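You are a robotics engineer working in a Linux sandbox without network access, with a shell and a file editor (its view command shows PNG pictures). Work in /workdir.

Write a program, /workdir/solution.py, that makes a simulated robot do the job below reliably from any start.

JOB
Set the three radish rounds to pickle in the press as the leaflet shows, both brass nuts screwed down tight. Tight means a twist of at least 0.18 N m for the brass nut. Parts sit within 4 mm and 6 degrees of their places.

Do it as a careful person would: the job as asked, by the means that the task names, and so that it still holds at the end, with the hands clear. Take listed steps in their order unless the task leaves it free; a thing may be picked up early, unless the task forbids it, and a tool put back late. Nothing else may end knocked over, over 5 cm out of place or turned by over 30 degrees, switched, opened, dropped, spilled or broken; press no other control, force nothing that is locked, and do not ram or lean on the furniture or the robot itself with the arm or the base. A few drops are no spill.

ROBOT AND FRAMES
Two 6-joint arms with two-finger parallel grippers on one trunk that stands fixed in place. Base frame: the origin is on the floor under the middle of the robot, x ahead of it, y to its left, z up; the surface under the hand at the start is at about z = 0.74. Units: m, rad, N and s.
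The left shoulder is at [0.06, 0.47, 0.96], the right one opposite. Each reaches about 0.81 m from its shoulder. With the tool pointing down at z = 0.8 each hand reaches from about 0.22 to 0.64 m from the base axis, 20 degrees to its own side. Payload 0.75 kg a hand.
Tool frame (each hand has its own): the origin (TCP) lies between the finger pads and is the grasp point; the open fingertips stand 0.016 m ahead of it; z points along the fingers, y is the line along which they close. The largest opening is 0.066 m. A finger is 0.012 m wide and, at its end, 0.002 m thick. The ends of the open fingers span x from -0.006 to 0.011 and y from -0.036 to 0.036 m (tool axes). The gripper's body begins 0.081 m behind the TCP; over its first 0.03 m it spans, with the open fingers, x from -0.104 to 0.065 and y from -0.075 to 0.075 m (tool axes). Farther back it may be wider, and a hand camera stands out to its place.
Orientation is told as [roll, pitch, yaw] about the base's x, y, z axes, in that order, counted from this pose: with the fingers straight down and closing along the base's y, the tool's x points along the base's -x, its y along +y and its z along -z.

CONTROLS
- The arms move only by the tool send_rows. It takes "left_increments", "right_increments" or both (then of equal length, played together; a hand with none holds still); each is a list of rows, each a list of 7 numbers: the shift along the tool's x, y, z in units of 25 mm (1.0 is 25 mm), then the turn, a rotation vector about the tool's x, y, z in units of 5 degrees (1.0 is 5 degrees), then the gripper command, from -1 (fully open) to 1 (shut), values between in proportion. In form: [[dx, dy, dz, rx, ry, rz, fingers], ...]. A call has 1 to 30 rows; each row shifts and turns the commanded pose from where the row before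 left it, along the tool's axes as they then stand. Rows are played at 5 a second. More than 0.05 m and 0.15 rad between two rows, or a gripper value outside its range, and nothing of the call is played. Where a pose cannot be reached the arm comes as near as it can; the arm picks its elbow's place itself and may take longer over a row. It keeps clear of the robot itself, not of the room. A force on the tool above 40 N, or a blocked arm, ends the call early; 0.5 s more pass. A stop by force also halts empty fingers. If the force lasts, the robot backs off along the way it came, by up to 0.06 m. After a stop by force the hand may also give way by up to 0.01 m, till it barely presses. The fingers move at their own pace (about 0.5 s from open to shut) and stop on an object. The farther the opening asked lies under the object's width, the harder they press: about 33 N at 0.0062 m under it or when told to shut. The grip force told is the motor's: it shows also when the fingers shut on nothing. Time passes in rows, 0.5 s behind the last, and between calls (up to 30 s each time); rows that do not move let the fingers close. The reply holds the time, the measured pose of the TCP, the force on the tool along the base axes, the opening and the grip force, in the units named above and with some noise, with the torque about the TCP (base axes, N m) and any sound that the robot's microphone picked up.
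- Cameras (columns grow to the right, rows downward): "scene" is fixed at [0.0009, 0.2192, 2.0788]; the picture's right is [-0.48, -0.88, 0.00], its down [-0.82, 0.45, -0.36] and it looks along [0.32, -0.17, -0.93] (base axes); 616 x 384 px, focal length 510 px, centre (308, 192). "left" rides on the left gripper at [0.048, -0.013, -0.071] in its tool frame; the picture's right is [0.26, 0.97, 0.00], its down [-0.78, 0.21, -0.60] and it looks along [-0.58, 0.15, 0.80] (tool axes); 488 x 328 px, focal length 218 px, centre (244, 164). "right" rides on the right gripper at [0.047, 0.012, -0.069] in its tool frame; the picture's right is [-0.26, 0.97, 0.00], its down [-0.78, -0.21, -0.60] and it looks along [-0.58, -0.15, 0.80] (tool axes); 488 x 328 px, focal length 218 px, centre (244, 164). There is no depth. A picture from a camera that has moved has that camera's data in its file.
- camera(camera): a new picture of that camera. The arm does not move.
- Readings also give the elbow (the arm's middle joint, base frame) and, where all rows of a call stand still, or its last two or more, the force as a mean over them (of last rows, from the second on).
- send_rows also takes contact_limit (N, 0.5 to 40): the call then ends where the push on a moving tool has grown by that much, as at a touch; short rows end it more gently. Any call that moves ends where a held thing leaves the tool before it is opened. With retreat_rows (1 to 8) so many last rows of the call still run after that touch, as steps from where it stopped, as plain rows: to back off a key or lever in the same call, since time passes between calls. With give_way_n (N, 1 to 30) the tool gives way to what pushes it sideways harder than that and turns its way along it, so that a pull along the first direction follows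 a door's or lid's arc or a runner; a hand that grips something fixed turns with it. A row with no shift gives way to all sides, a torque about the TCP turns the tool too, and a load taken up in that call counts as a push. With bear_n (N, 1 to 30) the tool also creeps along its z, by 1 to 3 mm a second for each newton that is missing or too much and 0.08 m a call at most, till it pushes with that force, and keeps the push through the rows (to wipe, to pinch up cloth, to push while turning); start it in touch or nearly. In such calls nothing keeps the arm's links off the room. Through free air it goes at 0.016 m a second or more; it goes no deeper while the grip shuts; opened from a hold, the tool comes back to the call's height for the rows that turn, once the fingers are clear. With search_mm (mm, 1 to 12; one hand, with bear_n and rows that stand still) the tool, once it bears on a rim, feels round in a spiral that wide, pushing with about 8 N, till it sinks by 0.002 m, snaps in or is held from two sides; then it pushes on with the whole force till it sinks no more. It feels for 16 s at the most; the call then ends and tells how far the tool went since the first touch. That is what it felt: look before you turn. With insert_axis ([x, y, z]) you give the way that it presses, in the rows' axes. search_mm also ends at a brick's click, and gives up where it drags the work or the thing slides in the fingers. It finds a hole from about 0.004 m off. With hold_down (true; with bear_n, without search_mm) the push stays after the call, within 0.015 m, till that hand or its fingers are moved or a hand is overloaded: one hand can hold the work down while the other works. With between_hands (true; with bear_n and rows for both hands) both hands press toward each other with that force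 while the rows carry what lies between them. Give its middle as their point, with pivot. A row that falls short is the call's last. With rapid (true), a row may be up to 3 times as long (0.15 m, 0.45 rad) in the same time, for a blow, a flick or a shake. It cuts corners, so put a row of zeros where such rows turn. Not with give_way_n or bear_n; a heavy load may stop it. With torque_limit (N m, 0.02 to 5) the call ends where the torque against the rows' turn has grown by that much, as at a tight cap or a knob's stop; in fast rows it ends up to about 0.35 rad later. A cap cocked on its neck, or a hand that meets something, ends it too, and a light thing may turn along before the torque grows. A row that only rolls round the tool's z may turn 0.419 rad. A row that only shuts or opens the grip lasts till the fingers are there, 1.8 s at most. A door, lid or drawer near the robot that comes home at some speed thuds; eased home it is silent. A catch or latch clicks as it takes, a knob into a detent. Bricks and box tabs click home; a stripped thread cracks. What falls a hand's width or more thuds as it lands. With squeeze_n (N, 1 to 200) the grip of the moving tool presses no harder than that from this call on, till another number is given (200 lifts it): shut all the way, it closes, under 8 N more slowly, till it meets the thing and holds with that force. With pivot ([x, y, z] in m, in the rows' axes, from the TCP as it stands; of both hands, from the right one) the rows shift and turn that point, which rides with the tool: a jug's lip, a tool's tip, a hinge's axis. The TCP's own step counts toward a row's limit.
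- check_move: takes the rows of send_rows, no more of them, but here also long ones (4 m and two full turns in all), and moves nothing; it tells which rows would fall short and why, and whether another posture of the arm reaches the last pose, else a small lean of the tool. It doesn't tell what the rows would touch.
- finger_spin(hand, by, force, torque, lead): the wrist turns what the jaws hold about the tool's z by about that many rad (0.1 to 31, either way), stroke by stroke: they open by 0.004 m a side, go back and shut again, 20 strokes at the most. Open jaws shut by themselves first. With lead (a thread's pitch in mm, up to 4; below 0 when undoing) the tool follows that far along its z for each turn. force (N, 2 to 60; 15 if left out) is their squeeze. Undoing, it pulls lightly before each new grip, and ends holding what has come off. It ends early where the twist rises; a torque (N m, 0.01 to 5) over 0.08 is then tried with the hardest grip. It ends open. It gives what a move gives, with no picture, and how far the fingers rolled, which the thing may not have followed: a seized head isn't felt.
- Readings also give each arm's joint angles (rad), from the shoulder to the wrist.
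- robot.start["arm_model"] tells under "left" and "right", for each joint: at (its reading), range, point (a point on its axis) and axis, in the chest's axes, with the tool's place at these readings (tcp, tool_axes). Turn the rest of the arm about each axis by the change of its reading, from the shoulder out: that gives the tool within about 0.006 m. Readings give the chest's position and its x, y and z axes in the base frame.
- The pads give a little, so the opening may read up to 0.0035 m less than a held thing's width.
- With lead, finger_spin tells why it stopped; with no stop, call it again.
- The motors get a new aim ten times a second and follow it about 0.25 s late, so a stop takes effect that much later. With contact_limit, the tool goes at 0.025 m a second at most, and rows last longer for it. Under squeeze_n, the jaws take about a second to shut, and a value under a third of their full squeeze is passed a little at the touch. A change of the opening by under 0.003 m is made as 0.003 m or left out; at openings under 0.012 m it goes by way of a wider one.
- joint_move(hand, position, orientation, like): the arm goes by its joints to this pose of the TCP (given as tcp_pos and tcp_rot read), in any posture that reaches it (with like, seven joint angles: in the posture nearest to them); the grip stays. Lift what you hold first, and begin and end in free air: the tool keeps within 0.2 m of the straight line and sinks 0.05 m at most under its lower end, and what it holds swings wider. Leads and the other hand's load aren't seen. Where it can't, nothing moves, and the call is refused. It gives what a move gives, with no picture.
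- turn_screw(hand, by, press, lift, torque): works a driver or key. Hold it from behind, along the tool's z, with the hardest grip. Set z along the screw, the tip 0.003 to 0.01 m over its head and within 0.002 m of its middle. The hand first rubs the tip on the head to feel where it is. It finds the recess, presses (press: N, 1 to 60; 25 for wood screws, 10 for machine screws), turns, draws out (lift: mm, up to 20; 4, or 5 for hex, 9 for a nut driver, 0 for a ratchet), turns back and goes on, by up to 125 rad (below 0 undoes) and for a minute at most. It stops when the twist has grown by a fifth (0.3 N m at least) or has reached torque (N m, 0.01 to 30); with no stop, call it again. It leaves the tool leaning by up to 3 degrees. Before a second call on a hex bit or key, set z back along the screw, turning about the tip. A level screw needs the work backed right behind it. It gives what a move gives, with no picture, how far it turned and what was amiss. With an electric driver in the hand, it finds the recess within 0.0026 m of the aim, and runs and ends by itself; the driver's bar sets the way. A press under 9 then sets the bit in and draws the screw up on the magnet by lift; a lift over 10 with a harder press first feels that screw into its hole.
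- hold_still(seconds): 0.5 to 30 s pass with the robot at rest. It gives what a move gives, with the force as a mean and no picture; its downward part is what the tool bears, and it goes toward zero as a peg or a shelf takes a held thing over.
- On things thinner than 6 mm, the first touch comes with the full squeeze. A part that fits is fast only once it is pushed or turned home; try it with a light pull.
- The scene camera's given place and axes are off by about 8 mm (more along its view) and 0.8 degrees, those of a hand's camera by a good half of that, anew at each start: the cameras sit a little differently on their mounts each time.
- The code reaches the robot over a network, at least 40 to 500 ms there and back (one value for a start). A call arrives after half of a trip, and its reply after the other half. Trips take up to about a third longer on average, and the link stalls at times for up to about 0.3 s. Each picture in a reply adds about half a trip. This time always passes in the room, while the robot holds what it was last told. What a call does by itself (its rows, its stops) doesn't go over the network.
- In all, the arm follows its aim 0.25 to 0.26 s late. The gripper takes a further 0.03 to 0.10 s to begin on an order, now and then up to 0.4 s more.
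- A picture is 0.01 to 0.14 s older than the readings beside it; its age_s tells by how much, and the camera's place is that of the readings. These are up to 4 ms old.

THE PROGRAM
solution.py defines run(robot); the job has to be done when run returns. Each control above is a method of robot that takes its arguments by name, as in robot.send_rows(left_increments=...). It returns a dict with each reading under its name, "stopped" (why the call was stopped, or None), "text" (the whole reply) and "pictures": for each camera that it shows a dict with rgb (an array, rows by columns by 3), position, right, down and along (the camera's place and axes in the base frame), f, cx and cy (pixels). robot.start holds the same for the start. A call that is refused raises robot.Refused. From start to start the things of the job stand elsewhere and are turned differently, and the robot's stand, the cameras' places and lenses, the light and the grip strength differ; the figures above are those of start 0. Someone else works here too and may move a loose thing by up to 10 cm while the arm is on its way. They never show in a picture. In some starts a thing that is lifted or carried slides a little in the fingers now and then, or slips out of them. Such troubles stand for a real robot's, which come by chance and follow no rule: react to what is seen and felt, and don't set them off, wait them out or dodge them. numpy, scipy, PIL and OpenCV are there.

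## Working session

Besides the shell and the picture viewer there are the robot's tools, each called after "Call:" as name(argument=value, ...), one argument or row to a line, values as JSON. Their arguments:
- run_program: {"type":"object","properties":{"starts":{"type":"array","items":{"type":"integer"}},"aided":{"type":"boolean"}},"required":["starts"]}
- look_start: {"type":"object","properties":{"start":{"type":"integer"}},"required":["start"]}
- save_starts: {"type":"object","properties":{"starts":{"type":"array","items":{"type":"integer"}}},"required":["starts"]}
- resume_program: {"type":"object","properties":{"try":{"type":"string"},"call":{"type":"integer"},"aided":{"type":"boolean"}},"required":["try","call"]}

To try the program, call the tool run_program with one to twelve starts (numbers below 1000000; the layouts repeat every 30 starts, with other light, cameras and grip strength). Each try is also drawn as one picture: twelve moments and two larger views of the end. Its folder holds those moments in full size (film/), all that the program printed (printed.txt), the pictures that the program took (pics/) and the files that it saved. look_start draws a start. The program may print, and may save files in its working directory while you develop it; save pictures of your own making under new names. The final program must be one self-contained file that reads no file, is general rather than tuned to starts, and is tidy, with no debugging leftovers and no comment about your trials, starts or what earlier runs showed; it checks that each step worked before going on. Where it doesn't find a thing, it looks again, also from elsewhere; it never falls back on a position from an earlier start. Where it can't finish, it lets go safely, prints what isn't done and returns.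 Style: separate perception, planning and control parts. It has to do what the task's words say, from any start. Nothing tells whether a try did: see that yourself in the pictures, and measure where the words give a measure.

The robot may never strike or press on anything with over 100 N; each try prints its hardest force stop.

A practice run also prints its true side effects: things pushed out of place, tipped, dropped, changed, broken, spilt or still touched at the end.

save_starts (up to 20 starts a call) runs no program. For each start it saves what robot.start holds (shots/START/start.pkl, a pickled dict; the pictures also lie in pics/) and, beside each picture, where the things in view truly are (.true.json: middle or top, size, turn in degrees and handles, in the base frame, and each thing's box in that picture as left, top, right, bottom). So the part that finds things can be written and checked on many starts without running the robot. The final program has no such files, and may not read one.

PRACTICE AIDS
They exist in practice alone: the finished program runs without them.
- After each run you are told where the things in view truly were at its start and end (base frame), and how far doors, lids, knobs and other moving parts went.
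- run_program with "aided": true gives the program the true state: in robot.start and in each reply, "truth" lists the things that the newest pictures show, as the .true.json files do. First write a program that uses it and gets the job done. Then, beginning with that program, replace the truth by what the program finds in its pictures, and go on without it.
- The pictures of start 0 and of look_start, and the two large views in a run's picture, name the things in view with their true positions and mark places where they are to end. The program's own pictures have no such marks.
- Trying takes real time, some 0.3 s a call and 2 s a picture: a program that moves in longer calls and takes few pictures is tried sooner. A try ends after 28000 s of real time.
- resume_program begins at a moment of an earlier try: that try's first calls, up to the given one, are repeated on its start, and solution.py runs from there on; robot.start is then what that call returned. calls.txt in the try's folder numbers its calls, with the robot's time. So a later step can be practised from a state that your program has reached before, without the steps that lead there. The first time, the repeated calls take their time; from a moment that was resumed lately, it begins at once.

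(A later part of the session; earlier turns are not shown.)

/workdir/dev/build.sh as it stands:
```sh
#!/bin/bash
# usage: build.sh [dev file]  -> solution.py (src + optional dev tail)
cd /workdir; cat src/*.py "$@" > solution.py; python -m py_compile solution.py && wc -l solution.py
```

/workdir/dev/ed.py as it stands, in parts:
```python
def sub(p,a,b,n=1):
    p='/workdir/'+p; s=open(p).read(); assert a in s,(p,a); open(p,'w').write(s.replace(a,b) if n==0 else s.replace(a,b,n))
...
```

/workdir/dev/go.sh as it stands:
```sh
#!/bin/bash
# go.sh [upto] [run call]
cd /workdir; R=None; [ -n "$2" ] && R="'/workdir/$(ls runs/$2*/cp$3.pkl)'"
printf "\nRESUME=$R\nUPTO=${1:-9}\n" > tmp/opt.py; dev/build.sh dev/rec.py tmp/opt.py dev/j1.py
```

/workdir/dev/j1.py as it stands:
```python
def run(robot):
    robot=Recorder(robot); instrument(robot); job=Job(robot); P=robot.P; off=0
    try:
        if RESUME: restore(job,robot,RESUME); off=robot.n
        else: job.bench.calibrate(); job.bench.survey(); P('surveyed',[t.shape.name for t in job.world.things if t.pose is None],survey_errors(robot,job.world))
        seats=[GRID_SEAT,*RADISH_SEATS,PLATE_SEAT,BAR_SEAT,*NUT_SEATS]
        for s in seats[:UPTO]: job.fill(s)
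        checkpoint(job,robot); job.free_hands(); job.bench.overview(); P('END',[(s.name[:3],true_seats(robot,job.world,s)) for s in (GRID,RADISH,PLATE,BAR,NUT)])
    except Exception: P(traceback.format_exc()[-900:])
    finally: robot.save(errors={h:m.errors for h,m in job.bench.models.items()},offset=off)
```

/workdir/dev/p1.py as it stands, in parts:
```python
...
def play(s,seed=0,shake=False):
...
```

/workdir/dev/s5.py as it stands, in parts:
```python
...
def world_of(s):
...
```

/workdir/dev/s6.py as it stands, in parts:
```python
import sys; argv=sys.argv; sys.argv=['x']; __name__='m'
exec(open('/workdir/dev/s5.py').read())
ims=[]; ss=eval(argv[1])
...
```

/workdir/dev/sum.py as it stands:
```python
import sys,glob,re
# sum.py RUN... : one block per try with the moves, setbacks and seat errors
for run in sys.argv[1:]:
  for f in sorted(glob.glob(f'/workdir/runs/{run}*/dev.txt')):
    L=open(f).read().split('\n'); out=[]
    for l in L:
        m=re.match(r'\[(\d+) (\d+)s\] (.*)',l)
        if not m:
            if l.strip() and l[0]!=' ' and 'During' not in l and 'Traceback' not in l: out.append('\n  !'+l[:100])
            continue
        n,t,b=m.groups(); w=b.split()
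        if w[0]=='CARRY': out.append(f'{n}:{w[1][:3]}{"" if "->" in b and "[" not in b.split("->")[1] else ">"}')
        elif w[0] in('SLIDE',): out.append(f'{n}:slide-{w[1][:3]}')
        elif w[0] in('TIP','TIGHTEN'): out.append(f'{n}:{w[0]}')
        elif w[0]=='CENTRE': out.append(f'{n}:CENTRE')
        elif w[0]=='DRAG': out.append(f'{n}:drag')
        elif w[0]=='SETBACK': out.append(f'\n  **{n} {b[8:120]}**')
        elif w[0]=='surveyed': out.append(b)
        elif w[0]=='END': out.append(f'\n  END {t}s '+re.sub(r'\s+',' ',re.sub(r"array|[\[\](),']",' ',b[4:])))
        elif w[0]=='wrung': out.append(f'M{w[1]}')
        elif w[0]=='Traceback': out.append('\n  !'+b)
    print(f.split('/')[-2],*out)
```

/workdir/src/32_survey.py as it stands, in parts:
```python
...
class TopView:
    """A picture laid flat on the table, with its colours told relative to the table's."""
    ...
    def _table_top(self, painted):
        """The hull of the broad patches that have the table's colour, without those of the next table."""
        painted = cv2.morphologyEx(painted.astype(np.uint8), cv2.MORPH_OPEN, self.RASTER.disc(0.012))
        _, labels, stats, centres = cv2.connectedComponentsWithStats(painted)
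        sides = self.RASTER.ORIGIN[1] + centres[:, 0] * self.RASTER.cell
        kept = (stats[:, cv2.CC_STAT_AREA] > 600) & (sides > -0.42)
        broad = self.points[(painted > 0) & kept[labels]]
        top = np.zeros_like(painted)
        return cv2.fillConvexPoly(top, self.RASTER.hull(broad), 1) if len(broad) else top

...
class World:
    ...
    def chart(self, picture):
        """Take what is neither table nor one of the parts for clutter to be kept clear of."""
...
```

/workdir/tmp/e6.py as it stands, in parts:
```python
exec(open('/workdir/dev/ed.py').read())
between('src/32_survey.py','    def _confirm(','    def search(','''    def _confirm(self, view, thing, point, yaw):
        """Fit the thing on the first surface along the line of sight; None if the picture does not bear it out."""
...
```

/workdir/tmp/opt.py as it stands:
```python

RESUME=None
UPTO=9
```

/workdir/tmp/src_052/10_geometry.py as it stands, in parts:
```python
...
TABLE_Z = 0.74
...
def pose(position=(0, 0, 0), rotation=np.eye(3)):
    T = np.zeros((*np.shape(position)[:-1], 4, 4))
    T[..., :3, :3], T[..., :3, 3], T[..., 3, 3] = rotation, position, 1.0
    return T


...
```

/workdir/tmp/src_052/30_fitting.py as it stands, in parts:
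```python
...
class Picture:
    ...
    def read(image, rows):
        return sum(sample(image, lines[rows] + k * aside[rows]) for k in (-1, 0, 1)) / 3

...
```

View /workdir/tmp/a.png

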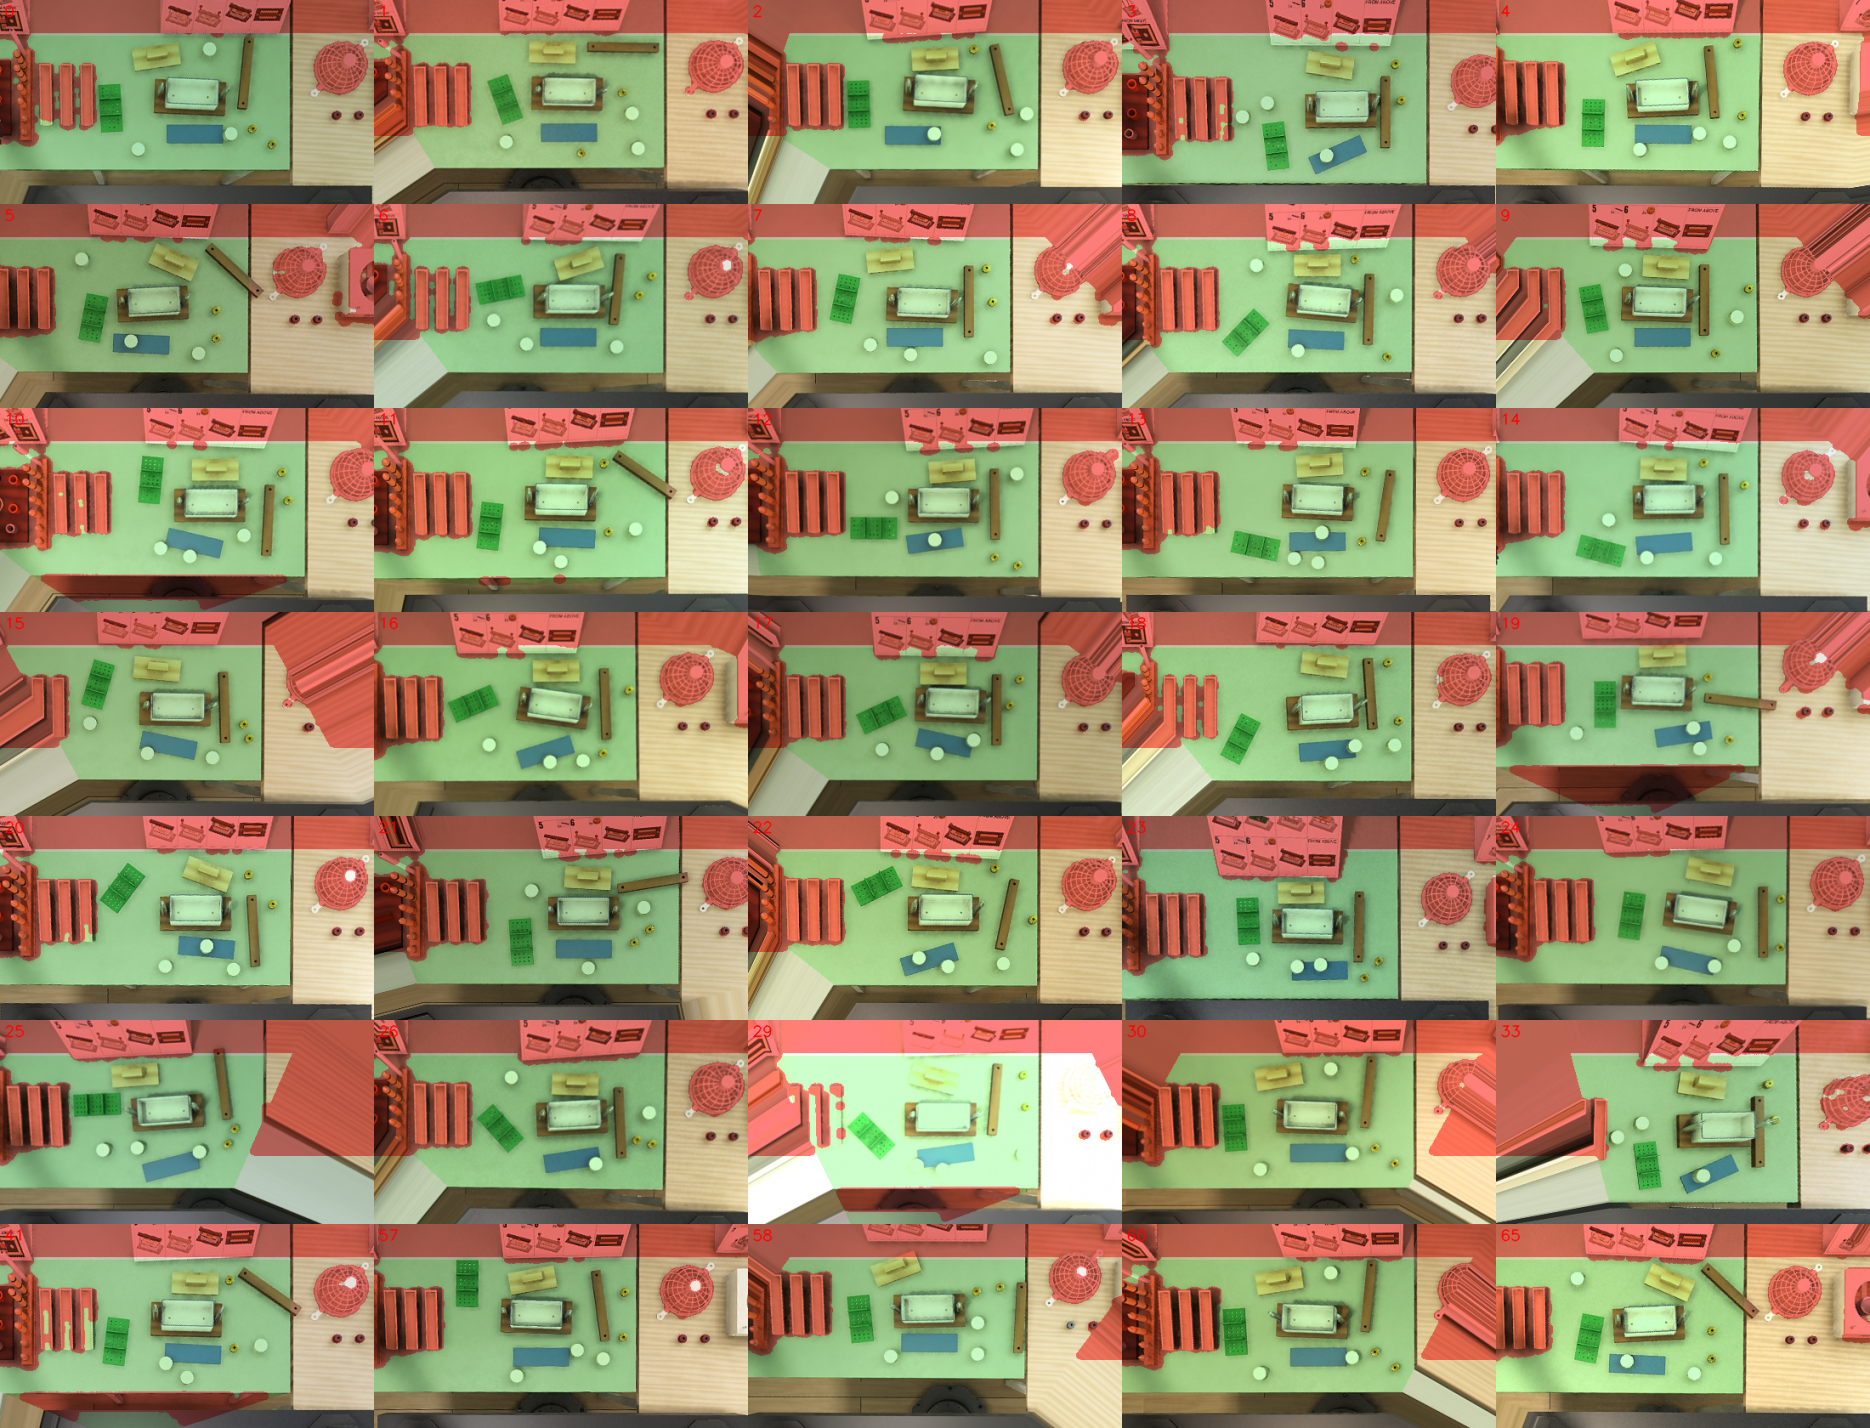

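```bash
cd /workdir; cat > tmp/e.py <<'E'
exec(open('/workdir/dev/ed.py').read())
f='src/32_survey.py'
sub(f,"that have the table's colour, without those of the next table.","that have the table's colour, but for the next table and the robot's stand.")
sub(f,'''        sides = self.RASTER.ORIGIN[1] + centres[:, 0] * self.RASTER.cell
        kept = (stats[:, cv2.CC_STAT_AREA] > 600) & (sides > -0.42)
''','''        centres = self.RASTER.ORIGIN + centres[:, ::-1] * self.RASTER.cell
        kept = (stats[:, cv2.CC_STAT_AREA] > 600) & (centres > [0.22, -0.42]).all(1)
''')
E
python tmp/e.py
cat > dev/p2.py <<'E'
import sys; argv=sys.argv; sys.argv=['x']; __name__='m'
exec(open('/workdir/dev/s5.py').read()); src=open('/workdir/dev/p1.py').read().split('\n',1)[1]; exec(src)
mode=argv[2]
def true_world(s):
    W,p=world_of(s)
    for t in W.things: t.pose[2,3]=TABLE_Z+(0.006 if t.pose[2,3]>.7445 else 0.003 if t.pose[2,3]>.7415 else 0)
    if 'blind' in mode:
        old=TopView._next_table; TopView._next_table=lambda self,*a:np.zeros_like(self.seen); W.chart(p); TopView._next_table=old
    else: W.chart(p)
    return W
for s in eval(argv[1]):
    try: play(s,seed=int(argv[3]) if len(argv)>3 else 0,shake='shake' in mode)
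    except Exception as e: print(s,'EXC',repr(e),flush=True)
E
(timeout 560 python dev/p2.py "[65,5,41,11,19,21,1,4,58,25,2,13,22]" real > tmp/p1a.txt 2>&1 & timeout 560 python dev/p2.py "[65,5,41,11,19,21,1,4,58,25,2,13,22]" blind > tmp/p1b.txt 2>&1; wait); cat tmp/p1a.txt tmp/p1b.txt | grep -v '^\[' | sed 's/([0-9.]*)//g' | cut -c1-230
```

```text
65 nut>R8 dragR-20[ -19 -113] griL-25 radL-20 radR-8 radL-8 nut>R0 slide-plaL40[-2  6] slide-plaL33[ 0 10] slide-plaL20[-4  2] plaL-20 barR0 nutR0 nutL0 29s
5 nut>R-8 dragR25[ -19 -113] griL-25 radL-20 radR-8 radL-8 nut>R0 slide-plaL40[-2  6] slide-plaL20[ 0 10] slide-plaL20[-4  2] plaL-20 barR0 nutR0 nutL0 29s
41 slide-cutL0[-2  0] dragL8[-32   0] dragR-8[-28  -1] griL-25 radR20 radR-8 rad>L0 radL-8 nut>R35 slide-plaR40[ -5 -11] plaR-25 barR0 nutR0 nutL0 13s
11 slide-cutL0[-2  0] dragL8[-32   0] dragR-8[-28  -1] griL-25 radR20 radR-8 rad>L0 radL-8 nut>R35 slide-plaR33[ -5 -11] plaR25 barR0 nutR0 nutL0 12s
19 slide-cutL20[-3  0] rad>R-8 bar>R0 dragR30[-55 -84] dragL-8[-44   2] griL-15 radL20 radR-8 rad>R8 radL-8 nut>R40 slide-plaL33[-8 12] plaL25 barR0 nutR0 nutL0 25s
21 gri>L-8 dragL-15[-22  72] dragR-8[-16   0] griL20 radR20 radR-8 radL-20 nut>R-8 slide-plaR20[-4  0] plaR-30 barR0 nutR0 nutL0 8s
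1 dragL-8[-37  14] dragR-8[-31  -1] griL-15 radR20 radR-8 radL-8 slide-plaL33[-7 13] plaL-20 slide-barR20[-4  0] barR15 nutR0 nutL0 6s
4 bar>R-20 dragR15[-22 -65] griL-25 radR-20 radR-8 radL-8 nut>R40 plaL-25 barR8 nutR0 nutL0 18s
58 slide-cutL0[-3  0] dragR-15[-41 -12] dragL-8[-35   1] griL20 radL20 radR-8 rad>R45 radL-8 nut>R15 nut>R20 slide-plaL33[-7  3] plaL25 barR0 nutR0 nutL0 14s
25 bar>R30 dragR-20[-47 -62] dragL-8[-24   1] griL-25 radL20 rad>R0 radR-8 radL-8 nut>R0 slide-plaL20[-4  2] plaL-20 bar>R20 barR0 nut>R15 nutR0 nutL0 21s
2 dragL-8[-37   6] dragR8[-25  -1] griL20 radR20 radR-8 radL-8 nut>R40 slide-plaL33[-5 15] plaL-20 barR0 nutR0 nutL0 8s
13 rad>R0 dragL15[-39  23] dragR8[-25  -1] griL-15 radR20 radR-8 radL-8 nut>R15 nut>R0 slide-plaR47[-3  7] slide-plaL20[-3 11] plaL25 barR0 nutR0 nutL0 17s
22 dragL-8[-22  22] dragR-8[-20   0] griL-25 radR20 radR-8 rad>R0 radL-8 nut>R25 slide-plaR34[ -4 -12] plaR25 barR0 nutR0 nutL0 10s
65 nut>R0 dragR-20[ -19 -113] griL-25 radL-20 radR-8 radL-8 nut>R-8 nut>R0 slide-plaL40[-2  6] slide-plaL33[ 0 10] slide-plaL20[-4  2] plaL-20 nut>R0 FAIL:the bar on the posts nutR0 nutL0 38s
5 nut>R0 dragR25[ -19 -113] griL-25 radL-20 radR-8 radL-8 nut>R0 slide-plaL40[-2  6] slide-plaL20[ 0 10] slide-plaL20[-4  2] plaL-20 slide-barR20[0 6] barR0 nut>R-8 nutR0 nutL0 33s
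41 slide-cutL0[-2  0] dragL8[-32   0] dragR-8[-28  -1] griL-25 radR20 radR-8 rad>L0 radL-8 nut>R35 slide-plaR40[ -5 -11] plaR-25 bar>R8 barR0 nutR0 nutL0 13s
11 slide-cutL0[-2  0] dragL8[-32   0] dragR-8[-28  -1] griL-25 radR20 radR-8 rad>L0 radL-8 nut>R35 slide-plaR33[ -5 -11] plaR25 bar>R8 barR0 nutR0 nutL0 14s
19 slide-cutL20[-3  0] rad>R-8 bar>R8 dragR30[-55 -84] dragL-8[-44   2] griL-15 radL20 radR-8 rad>R8 radL-8 nut>R40 slide-plaL33[-8 12] plaL25 barR0 nutR0 nutL0 24s
21 gri>L-8 dragL-15[-22  72] dragR-8[-16   0] griL20 radR20 radR-8 radL-20 nut>R-8 slide-plaR20[-4  0] plaR-30 barR0 nutR0 nutL0 8s
1 dragL-8[-37  14] dragR-8[-31  -1] griL-15 radR20 radR-8 radL-8 slide-plaL33[-7 13] plaL-20 slide-barR20[-6  2] barR0 nutR0 nutL0 6s
4 bar>R25 dragR15[-22 -65] griL-25 radR-20 radR-8 radL-8 nut>R30 plaL-25 barR8 nutR0 nutL0 18s
58 slide-cutL0[-3  0] dragR-15[-41 -12] dragL-8[-35   1] griL20 radL20 radR-8 rad>R45 radL-8 nut>R15 nut>R20 slide-plaL33[-7  3] plaL25 slide-barR0[1 3] barR0 nutR0 nutL0 16s
25 bar>R30 dragR-20[-47 -62] dragL-8[-24   1] griL-25 radL20 rad>R0 radR-8 radL-8 nut>R0 slide-plaL20[-4  2] plaL-20 bar>R25 barR0 nut>R15 nutR0 nutL0 20s
2 dragL-8[-37   6] dragR8[-25  -1] griL20 radR20 radR-8 radL-8 nut>R40 slide-plaL33[-5 15] plaL-20 barR0 nutR0 nutL0 7s
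13 rad>R0 dragL15[-39  23] dragR8[-25  -1] griL-15 radR20 radR-8 radL-8 nut>R15 nut>R0 slide-plaR47[-3  7] slide-plaL20[-3 11] plaL25 barR0 nutR0 nutL0 17s
22 dragL-8[-22  22] dragR-8[-20   0] griL-25 radR20 radR-8 rad>R0 radL-8 nut>R35 nut>R25 slide-plaR34[ -4 -12] plaR25 barR0 nutR0 nutL0 14s
```

```bash
cd /workdir; dev/go.sh 9; (for seed in 100 200; do nice python dev/p2.py "sorted(recs)" shake $seed; done > tmp/shake.txt 2>&1 &)
```

```text
2691 solution.py
```

Call:
run_program(
  starts=[65,61,49,38,53],
  aided=true,
)

```text
start 65: the program ran to its end; ended at 1066 s after 642 calls; force stops 0; side effects: none; picture: runs/054_start65/film.png
truly, at the start (base frame, m): radish round middle [0.355, 0.197, 0.757], turned 19.0 degrees; radish round middle [0.642, 0.372, 0.751], turned 52.0 degrees; radish round middle [0.314, -0.039, 0.751], turned 77.0 degrees; press tub middle [0.488, 0.121, 0.799], turned -87.0 degrees; drain grid middle [0.439, 0.331, 0.751], turned 170.0 degrees; pressing plate middle [0.636, 0.047, 0.76], turned -113.0 degrees; cross bar middle [0.609, -0.167, 0.748], turned -132.0 degrees; brass nut middle [0.466, -0.102, 0.749], turned 164.0 degrees; brass nut middle [0.368, -0.103, 0.749], turned 94.0 degrees; small cutting board middle [0.348, 0.16, 0.743], turned -92.0 degrees; thumb nut middle [0.437, -0.38, 0.75], turned -90.0 degrees; noodle chute middle [0.497, 0.498, 0.764], turned 180.0 degrees
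truly, at the end (base frame, m): press tub middle [0.476, 0.009, 0.799], turned -88.0 degrees; drain grid middle [0.477, 0.008, 0.774], turned 92.0 degrees; pressing plate middle [0.478, 0.01, 0.809], turned -88.0 degrees; cross bar middle [0.477, 0.01, 0.838], turned -89.0 degrees; brass nut middle [0.479, -0.099, 0.855], turned 175.0 degrees; brass nut middle [0.473, 0.117, 0.855], turned 74.0 degrees; short post middle [0.367, 0.712, 0.771], turned -90.0 degrees; short post middle [0.412, 0.712, 0.771], turned -90.0 degrees; medium post middle [0.457, 0.712, 0.791], turned -90.0 degrees; medium post middle [0.502, 0.712, 0.791], turned -90.0 degrees; noodle chute middle [0.497, 0.568, 0.764], turned 180.0 degrees; thumb nut middle [0.437, -0.46, 0.75], turned -90.0 degrees; noodle chute middle [0.497, 0.638, 0.764], turned 180.0 degrees; noodle chute middle [0.497, 0.498, 0.764], turned 180.0 degrees; tall post middle [0.547, 0.712, 0.811], turned -90.0 degrees; post rack middle [0.502, 0.712, 0.751], turned -90.0 degrees

start 61: the program ran to its end; ended at 1168 s after 768 calls; force stops 0; side effects: none; picture: runs/054_start61/film.png
truly, at the start (base frame, m): radish round middle [0.34, 0.193, 0.751], turned 149.0 degrees; radish round middle [0.315, -0.268, 0.751], turned 99.0 degrees; radish round middle [0.438, -0.247, 0.751], turned -158.0 degrees; press tub middle [0.51, -0.022, 0.799], turned -91.0 degrees; drain grid middle [0.491, 0.197, 0.751], turned 19.0 degrees; pressing plate middle [0.657, 0.029, 0.76], turned -92.0 degrees; cross bar middle [0.673, -0.221, 0.748], turned -91.0 degrees; brass nut middle [0.299, -0.071, 0.749], turned -82.0 degrees; brass nut middle [0.512, -0.216, 0.749], turned 154.0 degrees; small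 cutting board middle [0.372, -0.03, 0.743], turned -90.0 degrees; noodle chute middle [0.497, 0.348, 0.764], turned 180.0 degrees; thumb nut middle [0.437, -0.53, 0.75], turned -90.0 degrees; noodle chute middle [0.497, 0.418, 0.764], turned 180.0 degrees; fan guard middle [0.607, -0.545, 0.774], turned -90.0 degrees; thumb nut middle [0.437, -0.61, 0.75], turned -90.0 degrees
truly, at the end (base frame, m): press tub middle [0.469, 0.005, 0.799], turned -92.0 degrees; drain grid middle [0.471, 0.003, 0.774], turned 88.0 degrees; pressing plate middle [0.469, 0.004, 0.809], turned -92.0 degrees; cross bar middle [0.47, 0.006, 0.838], turned -91.0 degrees; brass nut middle [0.472, 0.113, 0.855], turned -134.0 degrees; brass nut middle [0.466, -0.103, 0.855], turned -134.0 degrees; short post middle [0.367, 0.562, 0.771], turned -90.0 degrees; short post middle [0.412, 0.562, 0.771], turned -90.0 degrees; medium post middle [0.457, 0.562, 0.791], turned -90.0 degrees; thumb nut middle [0.437, -0.61, 0.75], turned -90.0 degrees; thumb nut middle [0.437, -0.53, 0.75], turned -90.0 degrees; medium post middle [0.502, 0.562, 0.791], turned -90.0 degrees; tall post middle [0.547, 0.562, 0.811], turned -90.0 degrees; post rack middle [0.502, 0.562, 0.751], turned -90.0 degrees; noodle chute middle [0.497, 0.488, 0.764], turned 180.0 degrees; tall post middle [0.592, 0.562, 0.811], turned -90.0 degrees
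Starting the step afresh: the right arm stopped short (stopped in row 5 (right hand): the held thing left the tool; the commanded pose is now the measured one).
Starting the step afresh: the bar does not go on the first post.

start 49: the program ran to its end; ended at 1182 s after 711 calls; force stops 0; side effects: none; picture: runs/054_start49/film.png
truly, at the start (base frame, m): radish round middle [0.414, 0.375, 0.751], turned -175.0 degrees; radish round middle [0.43, -0.032, 0.757], turned 136.0 degrees; radish round middle [0.358, -0.056, 0.751], turned 156.0 degrees; press tub middle [0.554, 0.092, 0.799], turned -92.0 degrees; drain grid middle [0.517, 0.275, 0.751], turned 0.0 degrees; pressing plate middle [0.686, 0.071, 0.76], turned -88.0 degrees; cross bar middle [0.523, -0.201, 0.748], turned -97.0 degrees; brass nut middle [0.608, -0.087, 0.749], turned 154.0 degrees; brass nut middle [0.388, -0.161, 0.749], turned -161.0 degrees; small cutting board middle [0.41, -0.003, 0.743], turned -81.0 degrees; noodle chute middle [0.547, 0.448, 0.764], turned 180.0 degrees; thumb nut middle [0.487, -0.43, 0.75], turned -90.0 degrees; noodle chute middle [0.547, 0.518, 0.764], turned 180.0 degrees
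truly, at the end (base frame, m): press tub middle [0.483, -0.009, 0.799], turned -91.0 degrees; drain grid middle [0.485, -0.01, 0.774], turned 89.0 degrees; pressing plate middle [0.484, -0.01, 0.809], turned -91.0 degrees; cross bar middle [0.483, -0.009, 0.838], turned 89.0 degrees; brass nut middle [0.485, 0.099, 0.855], turned -50.0 degrees; brass nut middle [0.482, -0.117, 0.855], turned -42.0 degrees; thumb nut middle [0.487, -0.51, 0.75], turned -90.0 degrees; noodle chute middle [0.547, 0.588, 0.764], turned 180.0 degrees; thumb nut middle [0.487, -0.43, 0.75], turned -90.0 degrees; noodle chute middle [0.547, 0.518, 0.764], turned 180.0 degrees; tall post middle [0.597, 0.662, 0.811], turned -90.0 degrees; post rack middle [0.552, 0.662, 0.751], turned -90.0 degrees; noodle chute middle [0.547, 0.448, 0.764], turned 180.0 degrees

start 38: the program ran to its end; ended at 1280 s after 674 calls; force stops 0; side effects: none; picture: runs/054_start38/film.png
truly, at the start (base frame, m): radish round middle [0.324, 0.039, 0.755], turned 164.0 degrees; radish round middle [0.621, 0.184, 0.751], turned 21.0 degrees; radish round middle [0.517, -0.307, 0.751], turned -115.0 degrees; press tub middle [0.491, -0.047, 0.799], turned -95.0 degrees; drain grid middle [0.388, 0.225, 0.751], turned -44.0 degrees; pressing plate middle [0.625, -0.03, 0.76], turned -90.0 degrees; cross bar middle [0.469, -0.212, 0.748], turned -1.0 degrees; brass nut middle [0.302, -0.276, 0.749], turned -32.0 degrees; brass nut middle [0.646, -0.161, 0.749], turned -85.0 degrees; thumb nut middle [0.437, -0.53, 0.75], turned -90.0 degrees; small cutting board middle [0.363, -0.027, 0.743], turned -93.0 degrees; fan guard middle [0.607, -0.545, 0.774], turned -90.0 degrees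; thumb nut middle [0.437, -0.61, 0.75], turned -90.0 degrees
truly, at the end (base frame, m): press tub middle [0.475, -0.01, 0.799], turned -88.0 degrees; drain grid middle [0.477, -0.011, 0.774], turned -88.0 degrees; pressing plate middle [0.476, -0.01, 0.809], turned -89.0 degrees; cross bar middle [0.475, -0.01, 0.838], turned 91.0 degrees; brass nut middle [0.478, -0.118, 0.855], turned 106.0 degrees; brass nut middle [0.472, 0.097, 0.855], turned -83.0 degrees; short post middle [0.367, 0.562, 0.771], turned -90.0 degrees; short post middle [0.412, 0.562, 0.771], turned -90.0 degrees; medium post middle [0.457, 0.562, 0.791], turned -90.0 degrees; thumb nut middle [0.437, -0.61, 0.75], turned -90.0 degrees; thumb nut middle [0.437, -0.53, 0.75], turned -90.0 degrees; post rack middle [0.502, 0.562, 0.751], turned -90.0 degrees; noodle chute middle [0.497, 0.488, 0.764], turned 180.0 degrees; noodle chute middle [0.497, 0.418, 0.764], turned 180.0 degrees; fan guard middle [0.607, -0.545, 0.774], turned -90.0 degrees; noodle chute middle [0.497, 0.348, 0.764], turned 180.0 degrees

start 53: the program ran to its end; ended at 898 s after 525 calls; force stops 0; side effects: none; picture: runs/054_start53/film.png
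truly, at the start (base frame, m): radish round middle [0.334, 0.198, 0.751], turned 147.0 degrees; radish round middle [0.313, -0.04, 0.757], turned 166.0 degrees; radish round middle [0.306, 0.042, 0.757], turned 98.0 degrees; press tub middle [0.451, 0.005, 0.799], turned -91.0 degrees; drain grid middle [0.473, 0.216, 0.751], turned 3.0 degrees; pressing plate middle [0.573, 0.028, 0.76], turned -89.0 degrees; cross bar middle [0.452, -0.177, 0.748], turned -1.0 degrees; brass nut middle [0.329, -0.248, 0.749], turned -33.0 degrees; brass nut middle [0.269, -0.196, 0.749], turned 123.0 degrees; small cutting board middle [0.297, -0.038, 0.743], turned -89.0 degrees; noodle chute middle [0.447, 0.398, 0.764], turned 180.0 degrees; noodle chute middle [0.447, 0.468, 0.764], turned 180.0 degrees
truly, at the end (base frame, m): press tub middle [0.451, 0.005, 0.799], turned -91.0 degrees; drain grid middle [0.451, 0.005, 0.774], turned -91.0 degrees; pressing plate middle [0.452, 0.004, 0.809], turned -91.0 degrees; cross bar middle [0.451, 0.005, 0.838], turned 89.0 degrees; brass nut middle [0.449, -0.103, 0.855], turned 161.0 degrees; brass nut middle [0.454, 0.113, 0.855], turned -47.0 degrees; short post middle [0.317, 0.612, 0.771], turned -90.0 degrees; medium post middle [0.407, 0.612, 0.791], turned -90.0 degrees; short post middle [0.362, 0.612, 0.771], turned -90.0 degrees; medium post middle [0.452, 0.612, 0.791], turned -90.0 degrees; thumb nut middle [0.387, -0.56, 0.75], turned -90.0 degrees; tall post middle [0.497, 0.612, 0.811], turned -90.0 degrees; noodle chute middle [0.447, 0.538, 0.764], turned 180.0 degrees; thumb nut middle [0.387, -0.48, 0.75], turned -90.0 degrees; post rack middle [0.452, 0.612, 0.751], turned -90.0 degrees; tall post middle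 [0.542, 0.612, 0.811], turned -90.0 degrees
Starting the step afresh: the grid is not where it was.
```

```bash
cd /workdir; python dev/sum.py 054; grep -c . tmp/shake.txt; grep -E "FAIL|LOOP|EXC" tmp/shake.txt | sed 's/([0-9.]*)//g' | cut -c1-260
```

```text
054_start38 surveyed [] [7, -1, 5, 11, 6, 6, 6, 7, 8, 5] 25:drag 45:drag 71:gri 113:rad 155:rad> 182:rad 222:rad> 250:rad 291:nut> 320:slide-pla 343:slide-pla 362:pla 398:bar 433:nut M0.33 532:nut M0.11 M0.33 
  END 1280s  gri -1.1 -2. 22.5 0 rad pla -0. -1. 49. 0 bar 0. 0. 90. 0 nut -108. 0.8 107.2 0 107. -0.7 107.2 0 
054_start49 surveyed [] [9, -1, 8, 11, 9, 7, 8, 6, 9, 7] 24:slide-cut 42:bar> 68:drag 88:drag 113:gri 163:rad 206:rad> 232:rad 272:rad 318:nut> 344:slide-pla 365:pla 402:bar 436:nut M0.08 M0.31 572:nut M0.06 M0.36 
  END 1181s  gri -1. -2. 22.5 0 rad pla -1. -1. 49. 0 bar 0. 0. 90. 0 nut 108. -0.1 107.2 0 -108. -0.9 107.2 0 
054_start53 surveyed [] [7, -1, 7, 9, 7, 4, 4, 4, 7, 6] 25:gri 
  **34 the grid is not where it was** 39:gri 76:rad 118:rad 159:rad 196:nut> 221:slide-pla 240:pla 275:bar 312:nut M0.12 M0.33 426:nut M0.34 
  END 897s  gri 0. 0. 22.5 0 rad pla -1. -1. 49. 0 bar 0. 0. 90. 0 nut -108. 0.1 107.2 0 108. -1.1 107.2 0 
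054_start61 surveyed [] [4, -1, 3, 6, 4, 3, 3, 2, 3, 4] 23:drag 42:drag 67:gri 112:rad 154:rad 193:rad 233:slide-pla 250:pla 286:slide-bar 306:bar 
  **320 the right arm stopped short (stopped in row 5 (right hand): the held thing left the tool; the commanded pose is ** 329:bar 
  **499 the bar does not go on the first post** 516:bar 549:nut M0.09 M0.35 670:nut M0.33 
  END 1168s  gri -1.9 -2.1 22.5 0 rad pla -1. -0. 49. 0 bar 1. -1. 90. 0 nut 108. 0.8 107.2 0 -108. -0.8 107.2 0 
054_start65 surveyed [] [7, -1, 10, 6, 8, 10, 8, 9, 8, 9] 24:nut> 48:drag 70:gri 112:rad 153:rad 193:rad 231:nut> 257:slide-pla 277:slide-pla 297:slide-pla 316:pla 355:bar 388:nut M0.33 491:nut M0.35 
  END 1065s  gri -1. -1. 22.5 0 rad pla 0.9 -2. 49. 0 bar 1. -1. 90. 0 nut -108. 0.8 107.2 0 108. -0.8 107.2 0 
72
```

```bash
cd /workdir; python dev/trace.py 054_start61 329 400 | cut -c1-190 | head -70; cat dev/j1.py | head -70
```

```text
330 r 27 daim [  879  1342 -1252   133  -168  -653] dq [  867  1354 -1236   132  -163  -652] lag [  6 -11 -19   5  -3  -8] [ 610.6 -261.6  831.3] F [-7 -4  0] 
332 r 8 daim [ -31   21  123    8 -130  -49] dq [ -22   19  109   11 -132  -48] lag [-4 -9 -5  3 -1 -8] [ 609.5 -274.   788.4] F [0 0 1] 
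334 r 1 daim [0 0 0 0 0 0] dq [  0  -1  10   0 -10  -1] lag [ -4  -8 -16   2   8  -7] [ 608.8 -274.4  785.8] F [2 2 1] 
335 r 2 daim [ -5 -15   5   0  -4  -6] dq [-3  1 -2 -1  9 -3] lag [ -6 -24  -9   2  -5 -10] [ 608.1 -276.7  785.7] F [-2  0  0] 
336 r 3 daim [  5  31  13  -6 -30  -1] dq [  0  18   4   0 -27  -7] lag [  0 -11   0  -3  -8  -4] [ 609.1 -276.8  774.3] F [0 0 1] 
337 r 3 daim [  0  20  -3   2 -23  -2] dq [  0  21  -2  -6 -29  -1] lag [  0 -12  -1   5  -3  -6] [ 611.9 -277.7  763.1] F [-1  0  1] 
338 r 3 daim [ 0  3  2  3 -3 -1] dq [  0  -2  13   0 -10   2] lag [ -1  -6 -12   8   5  -8] [ 610.4 -277.9  760.5] F [1 1 1] 
339 r 1 daim [0 0 0 0 0 0] dq [ 0 -1  2  2 -2 -7] lag [ -1  -6 -15   5   7  -1] [ 610.1 -277.5  760.4] F [0 0 3] 
340 r 2 daim [  0 -17   6  -2  -7  -2] dq [ 0  2 -2  2  2  0] lag [  0 -24  -6   2  -2  -3] [ 610.  -277.5  760.1] F [-2 -1  1] 
341 r 4 daim [  0 -53 -12  -2  49  10] dq [  0 -36   0   0  41   3] lag [ -1 -41 -18   0   6   4] [ 608.5 -277.3  780.5] F [ 3  0 -3] 
343 r 20 daim [ 421 -356  197  -48   80  412] dq [ 414 -355  176  -46   94  406] lag [  6 -42   2  -1  -8  10] [468.6 -97.2 925.8] F [6 4 0] 
345 r 6 daim [  3  65  61  -2 -96 -13] dq [   5   33   66   -2 -101    6] lag [  5 -10  -3   0  -3  -9] [468.8 -94.8 889. ] F [1 0 0] 
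347 r 2 daim [-13 -14  22  17 -29 -16] dq [  0   0  14   9 -22 -15] lag [ -9 -24   5   8 -10  -9] [468.1 -93.2 885.2] F [2 2 1] 
348 r 2 daim [-2  0  3  2 -3 -2] dq [-4 -1  8  3 -5 -4] lag [ -7 -23   0   7  -8  -7] [468.3 -95.1 883.1] F [ 1  2 -1] 
350 r 2 daim [ 5 -1 -5 -8 -2 12] dq [-1  1 -2  0  2  2] lag [ -1 -25  -3   0 -12   3] [468.7 -95.5 883. ] F [-2  0  0] 
351 r 3 daim [-1 24 -1  3 -5 -6] dq [  0   6   5  -2 -21   1] lag [-2 -7 -9  4  4 -4] [470.7 -94.2 878.6] F [1 1 1] 
352 r 3 daim [  0   8  14   0 -11  -1] dq [0 0 0 0 0 0] lag [-2  0  5  4 -7 -5] [470.8 -94.3 878.5] F [ 0 -1  8] 
353 r 2 daim [  0 -23 -11  -1   4   2] dq [ 0  0  0  2  2 -3] lag [ -1 -22  -5   1  -5   1] [470.5 -94.4 878.5] F [-1 -1  1] 
355 r 2 daim [ 0  0  0  2  2 -3] dq [0 0 0 3 1 2] lag [ -2 -22  -5   1  -4  -4] [470.  -93.8 878.7] F [ 1  2 -1] 
356 r 3 daim [  0 -20 -19   2  23   7] dq [ 0 -1 -9  1 22  1] lag [ -2 -41 -15   2  -3   3] [468.3 -94.7 881.7] F [ 1  1 -2] 
357 r 2 daim [-10  37 -17  14  22 -17] dq [ -4   6 -10   9  17  -6] lag [ -8 -11 -22   7   2  -8] [467.8 -95.6 881.1] F [-4 -4  0] 
358 r 2 daim [  6 -13   0  -8  -3  11] dq [ 0  2 -6  1  6 -1] lag [ -2 -26 -16  -3  -8   3] [468.  -95.3 882.1] F [-3 -2 -2] 
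359 r 2 daim [ 0  1  5 -1 -3  0] dq [ 0  0 -1 -1 -5  1] lag [ -3 -25  -9  -3  -5   3] [469.  -94.5 882.4] F [ 1  1 -1] 
360 r 3 daim [  0  19  13  -1 -14  -4] dq [  0   5   5   0 -13  -1] lag [ -3 -11  -1  -4  -5   0] [469.8 -94.  878.5] F [1 0 0] 
361 r 3 daim [  0   7  10   0 -16  -5] dq [  0   0   4   1 -10   1] lag [ -3  -4   6  -5 -11  -6] [470.3 -93.1 877.6] F [-1  0 11] 
362 r 2 daim [  0 -20 -15   5   7   5] dq [ 0 -1  1  2 -2 -1] lag [ -2 -23 -10  -3  -2   0] [470.4 -93.  877.6] F [-1  0  1] 
364 r 2 daim [ 0 -1  1  2 -2 -1] dq [ 0 -1  2 -1 -2  1] lag [ -3 -23 -11   1  -1  -2] [470.4 -93.1 877.7] F [ 0  0 -1] 
365 r 3 daim [  0 -21 -16  -2  19   7] dq [ 0 -5 -7 -2 19  1] lag [ -3 -40 -20   0  -1   4] [469.2 -94.2 881.9] F [ 0  0 -4] 
366 r 2 daim [-11 -37  93  29 -96 -41] dq [ -8 -37  76  26 -92 -34] lag [ -5 -39  -3   3  -4  -3] [470.2 -94.4 881.7] F [ 5  4 -1] 
367 r 2 daim [ 3 14 -7  5  4 -3] dq [ 0  0  1  5 -1  0] lag [ -2 -25 -11   2   1  -6] [469.6 -93.6 881.7] F [ 1  1 -2] 
368 r 3 daim [  0  17  17   1 -20  -3] dq [  0  -2  16   0 -22  -6] lag [ -2  -7 -10   3   2  -3] [469.8 -93.9 878.2] F [0 0 4] 
369 r 2 daim [  0 -19  -1  -3  -4   2] dq [ 0  0 -1  0  0  0] lag [ -2 -26 -10   1  -3  -1] [469.8 -93.8 878.3] F [2 1 0] 
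371 r 2 daim [ 0  0 -1  0  0  0] dq [ 0  0 -1  0  3  0] lag [ -2 -26  -9   1  -6  -1] [469.4 -94.1 878.3] F [ 1  1 -1] 
372 r 3 daim [  0 -20 -19  -3  25   7] dq [ 0 -9 -3 -1 19  0] lag [ -2 -37 -24  -1   0   6] [467.9 -95.5 883.8] F [ 0 -1 -3] 
373 r 3 daim [  0  27  31   1 -22   0] dq [  1   3   7  -6 -15   8] lag [ -3 -13   0   5  -6  -2] [469.  -95.5 880.7] F [0 1 0] 
374 r 3 daim [  1   7  11   0 -17  -6] dq [ -1  -1  11   1 -16  -1] lag [-2 -5  0  4 -7 -6] [469.3 -95.7 878.1] F [0 0 9] 
375 r 2 daim [ -1 -20 -11  -2   4   5] dq [ 0  0 -1  0  1  0] lag [ -2 -25  -9   1  -4  -2] [469.4 -95.6 878.3] F [0 0 1] 
377 r 2 daim [ 0  0 -1  0  1  0] dq [ 0 -1  1  0  3  0] lag [ -2 -24 -11   2  -5  -2] [468.9 -96.  878.3] F [ 0 -1 -2] 
378 r 3 daim [  0 -21 -17  -2  24   7] dq [ 0 -6 -8 -3 16  3] lag [ -3 -40 -20   3   3   2] [468.8 -96.6 883.5] F [ 1  1 -2] 
379 r 2 daim [ -9  14   8  22   2 -25] dq [ -4  -1   0  18   4 -19] lag [ -8 -25 -12   7   1  -4] [467.7 -96.  884.5] F [ 0  0 -2] 
380 r 3 daim [  5  21   8  -4 -10   9] dq [ 0  7  0  0 -6  2] lag [ -3 -12  -4   3  -2   3] [468.4 -95.9 880.6] F [-1 -1  1] 
381 r 3 daim [  0   8   9   4 -15 -10] dq [  0   0  11   5 -18  -1] lag [-3 -4 -6  2  1 -6] [468.2 -95.  877.9] F [1 0 9] 
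382 r 2 daim [  0 -21  -5   2  -2   5] dq [0 0 0 0 0 0] lag [ -3 -25 -11   3  -1  -1] [468.1 -94.9 878. ] F [0 0 1] 
384 r 2 daim [0 0 0 0 0 0] dq [0 0 0 0 0 0] lag [ -3 -25 -11   3  -1  -1] [468.2 -95.  878.1] F [1 0 0] 
385 r 3 daim [  0 -21 -18  -3  22   7] dq [ 0 -7 -8 -3 19  1] lag [ -3 -39 -20   3   2   5] [467.6 -95.7 883.8] F [ 0  1 -3] 
386 r 2 daim [-15 -12  49  26 -44 -35] dq [-12 -12  28  22 -36 -22] lag [ -6 -39   0   7  -7  -8] [470.1 -98.1 883. ] F [ 5  4 -2] 
387 r 3 daim [  4  29  10   5 -15  -6] dq [  0   1  14   8 -20  -9] lag [ -2 -12  -5   4  -2  -5] [469.4 -97.7 878.5] F [1 1 1] 
388 r 3 daim [  0   8   8   3 -15  -5] dq [ 0  1  1  2 -9 -3] lag [-2 -5  2  4 -8 -7] [470.5 -96.8 878. ] F [-1  0 10] 
389 r 2 daim [  0 -21 -12   0   6   5] dq [ 0 -1  3  1 -4  0] lag [ -3 -24 -13   3   2  -2] [470.5 -96.7 878. ] F [0 0 1] 
391 r 2 daim [ 0 -1  3  1 -4  0] dq [0 0 0 0 0 0] lag [ -3 -25 -10   4  -2  -2] [470.4 -96.7 878.1] F [ 1  0 -1] 
392 r 3 daim [  0 -21 -17  -3  21   8] dq [ 0 -6 -8 -1 23  1] lag [ -2 -40 -19   1  -3   5] [469.2 -97.6 883. ] F [-1  0 -3] 
393 r 2 daim [-10  14   8  13  -5 -17] dq [ -8  -1   2  11  -5 -12] lag [ -5 -25 -13   3  -2   0] [471.4 -98.8 883.8] F [ 0  0 -2] 
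394 r 3 daim [  3  19  13   8 -13  -7] dq [ 0  4  4  6 -9  0] lag [ -1 -10  -4   4  -7  -7] [471.2 -98.1 880.7] F [0 0 0] 
395 r 3 daim [  0   9   9   3 -16  -6] dq [  0   3   5   2 -14  -1] lag [ -2  -4   0   5  -9 -11] [472.1 -97.3 878.4] F [-1  0  7] 
396 r 2 daim [  0 -21 -11  -2   5  11] dq [ 0 -1  2  2 -3 -5] lag [ -2 -24 -13   1   0   4] [472.1 -97.1 878.5] F [0 1 0] 
398 r 2 daim [ 0 -1  2  2 -3 -5] dq [ 0  1 -1  0 -3  2] lag [ -2 -25 -10   3  -1  -2] [472.8 -96.5 878.8] F [ 3  3 -1] 
399 r 3 daim [  0 -21 -18  -4  18  10] dq [ 0 -9 -4 -2 16  4] lag [ -2 -37 -24   2   1   4] [471.6 -97.3 884.1] F [ 0  0 -3] 
400 r 3 daim [ 8 39 -4 -8  3  4] dq [-1 10 -4 -1  2 -1] lag [  7  -8 -25  -6   3  10] [471.8 -97.8 879.7] F [-3 -4 -1] 
def run(robot):
    robot=Recorder(robot); instrument(robot); job=Job(robot); P=robot.P; off=0
    try:
        if RESUME: restore(job,robot,RESUME); off=robot.n
        else: job.bench.calibrate(); job.bench.survey(); P('surveyed',[t.shape.name for t in job.world.things if t.pose is None],survey_errors(robot,job.world))
        seats=[GRID_SEAT,*RADISH_SEATS,PLATE_SEAT,BAR_SEAT,*NUT_SEATS]
        for s in seats[:UPTO]: job.fill(s)
        checkpoint(job,robot); job.free_hands(); job.bench.overview(); P('END',[(s.name[:3],true_seats(robot,job.world,s)) for s in (GRID,RADISH,PLATE,BAR,NUT)])
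    except Exception: P(traceback.format_exc()[-900:])
    finally: robot.save(errors={h:m.errors for h,m in job.bench.models.items()},offset=off)
```

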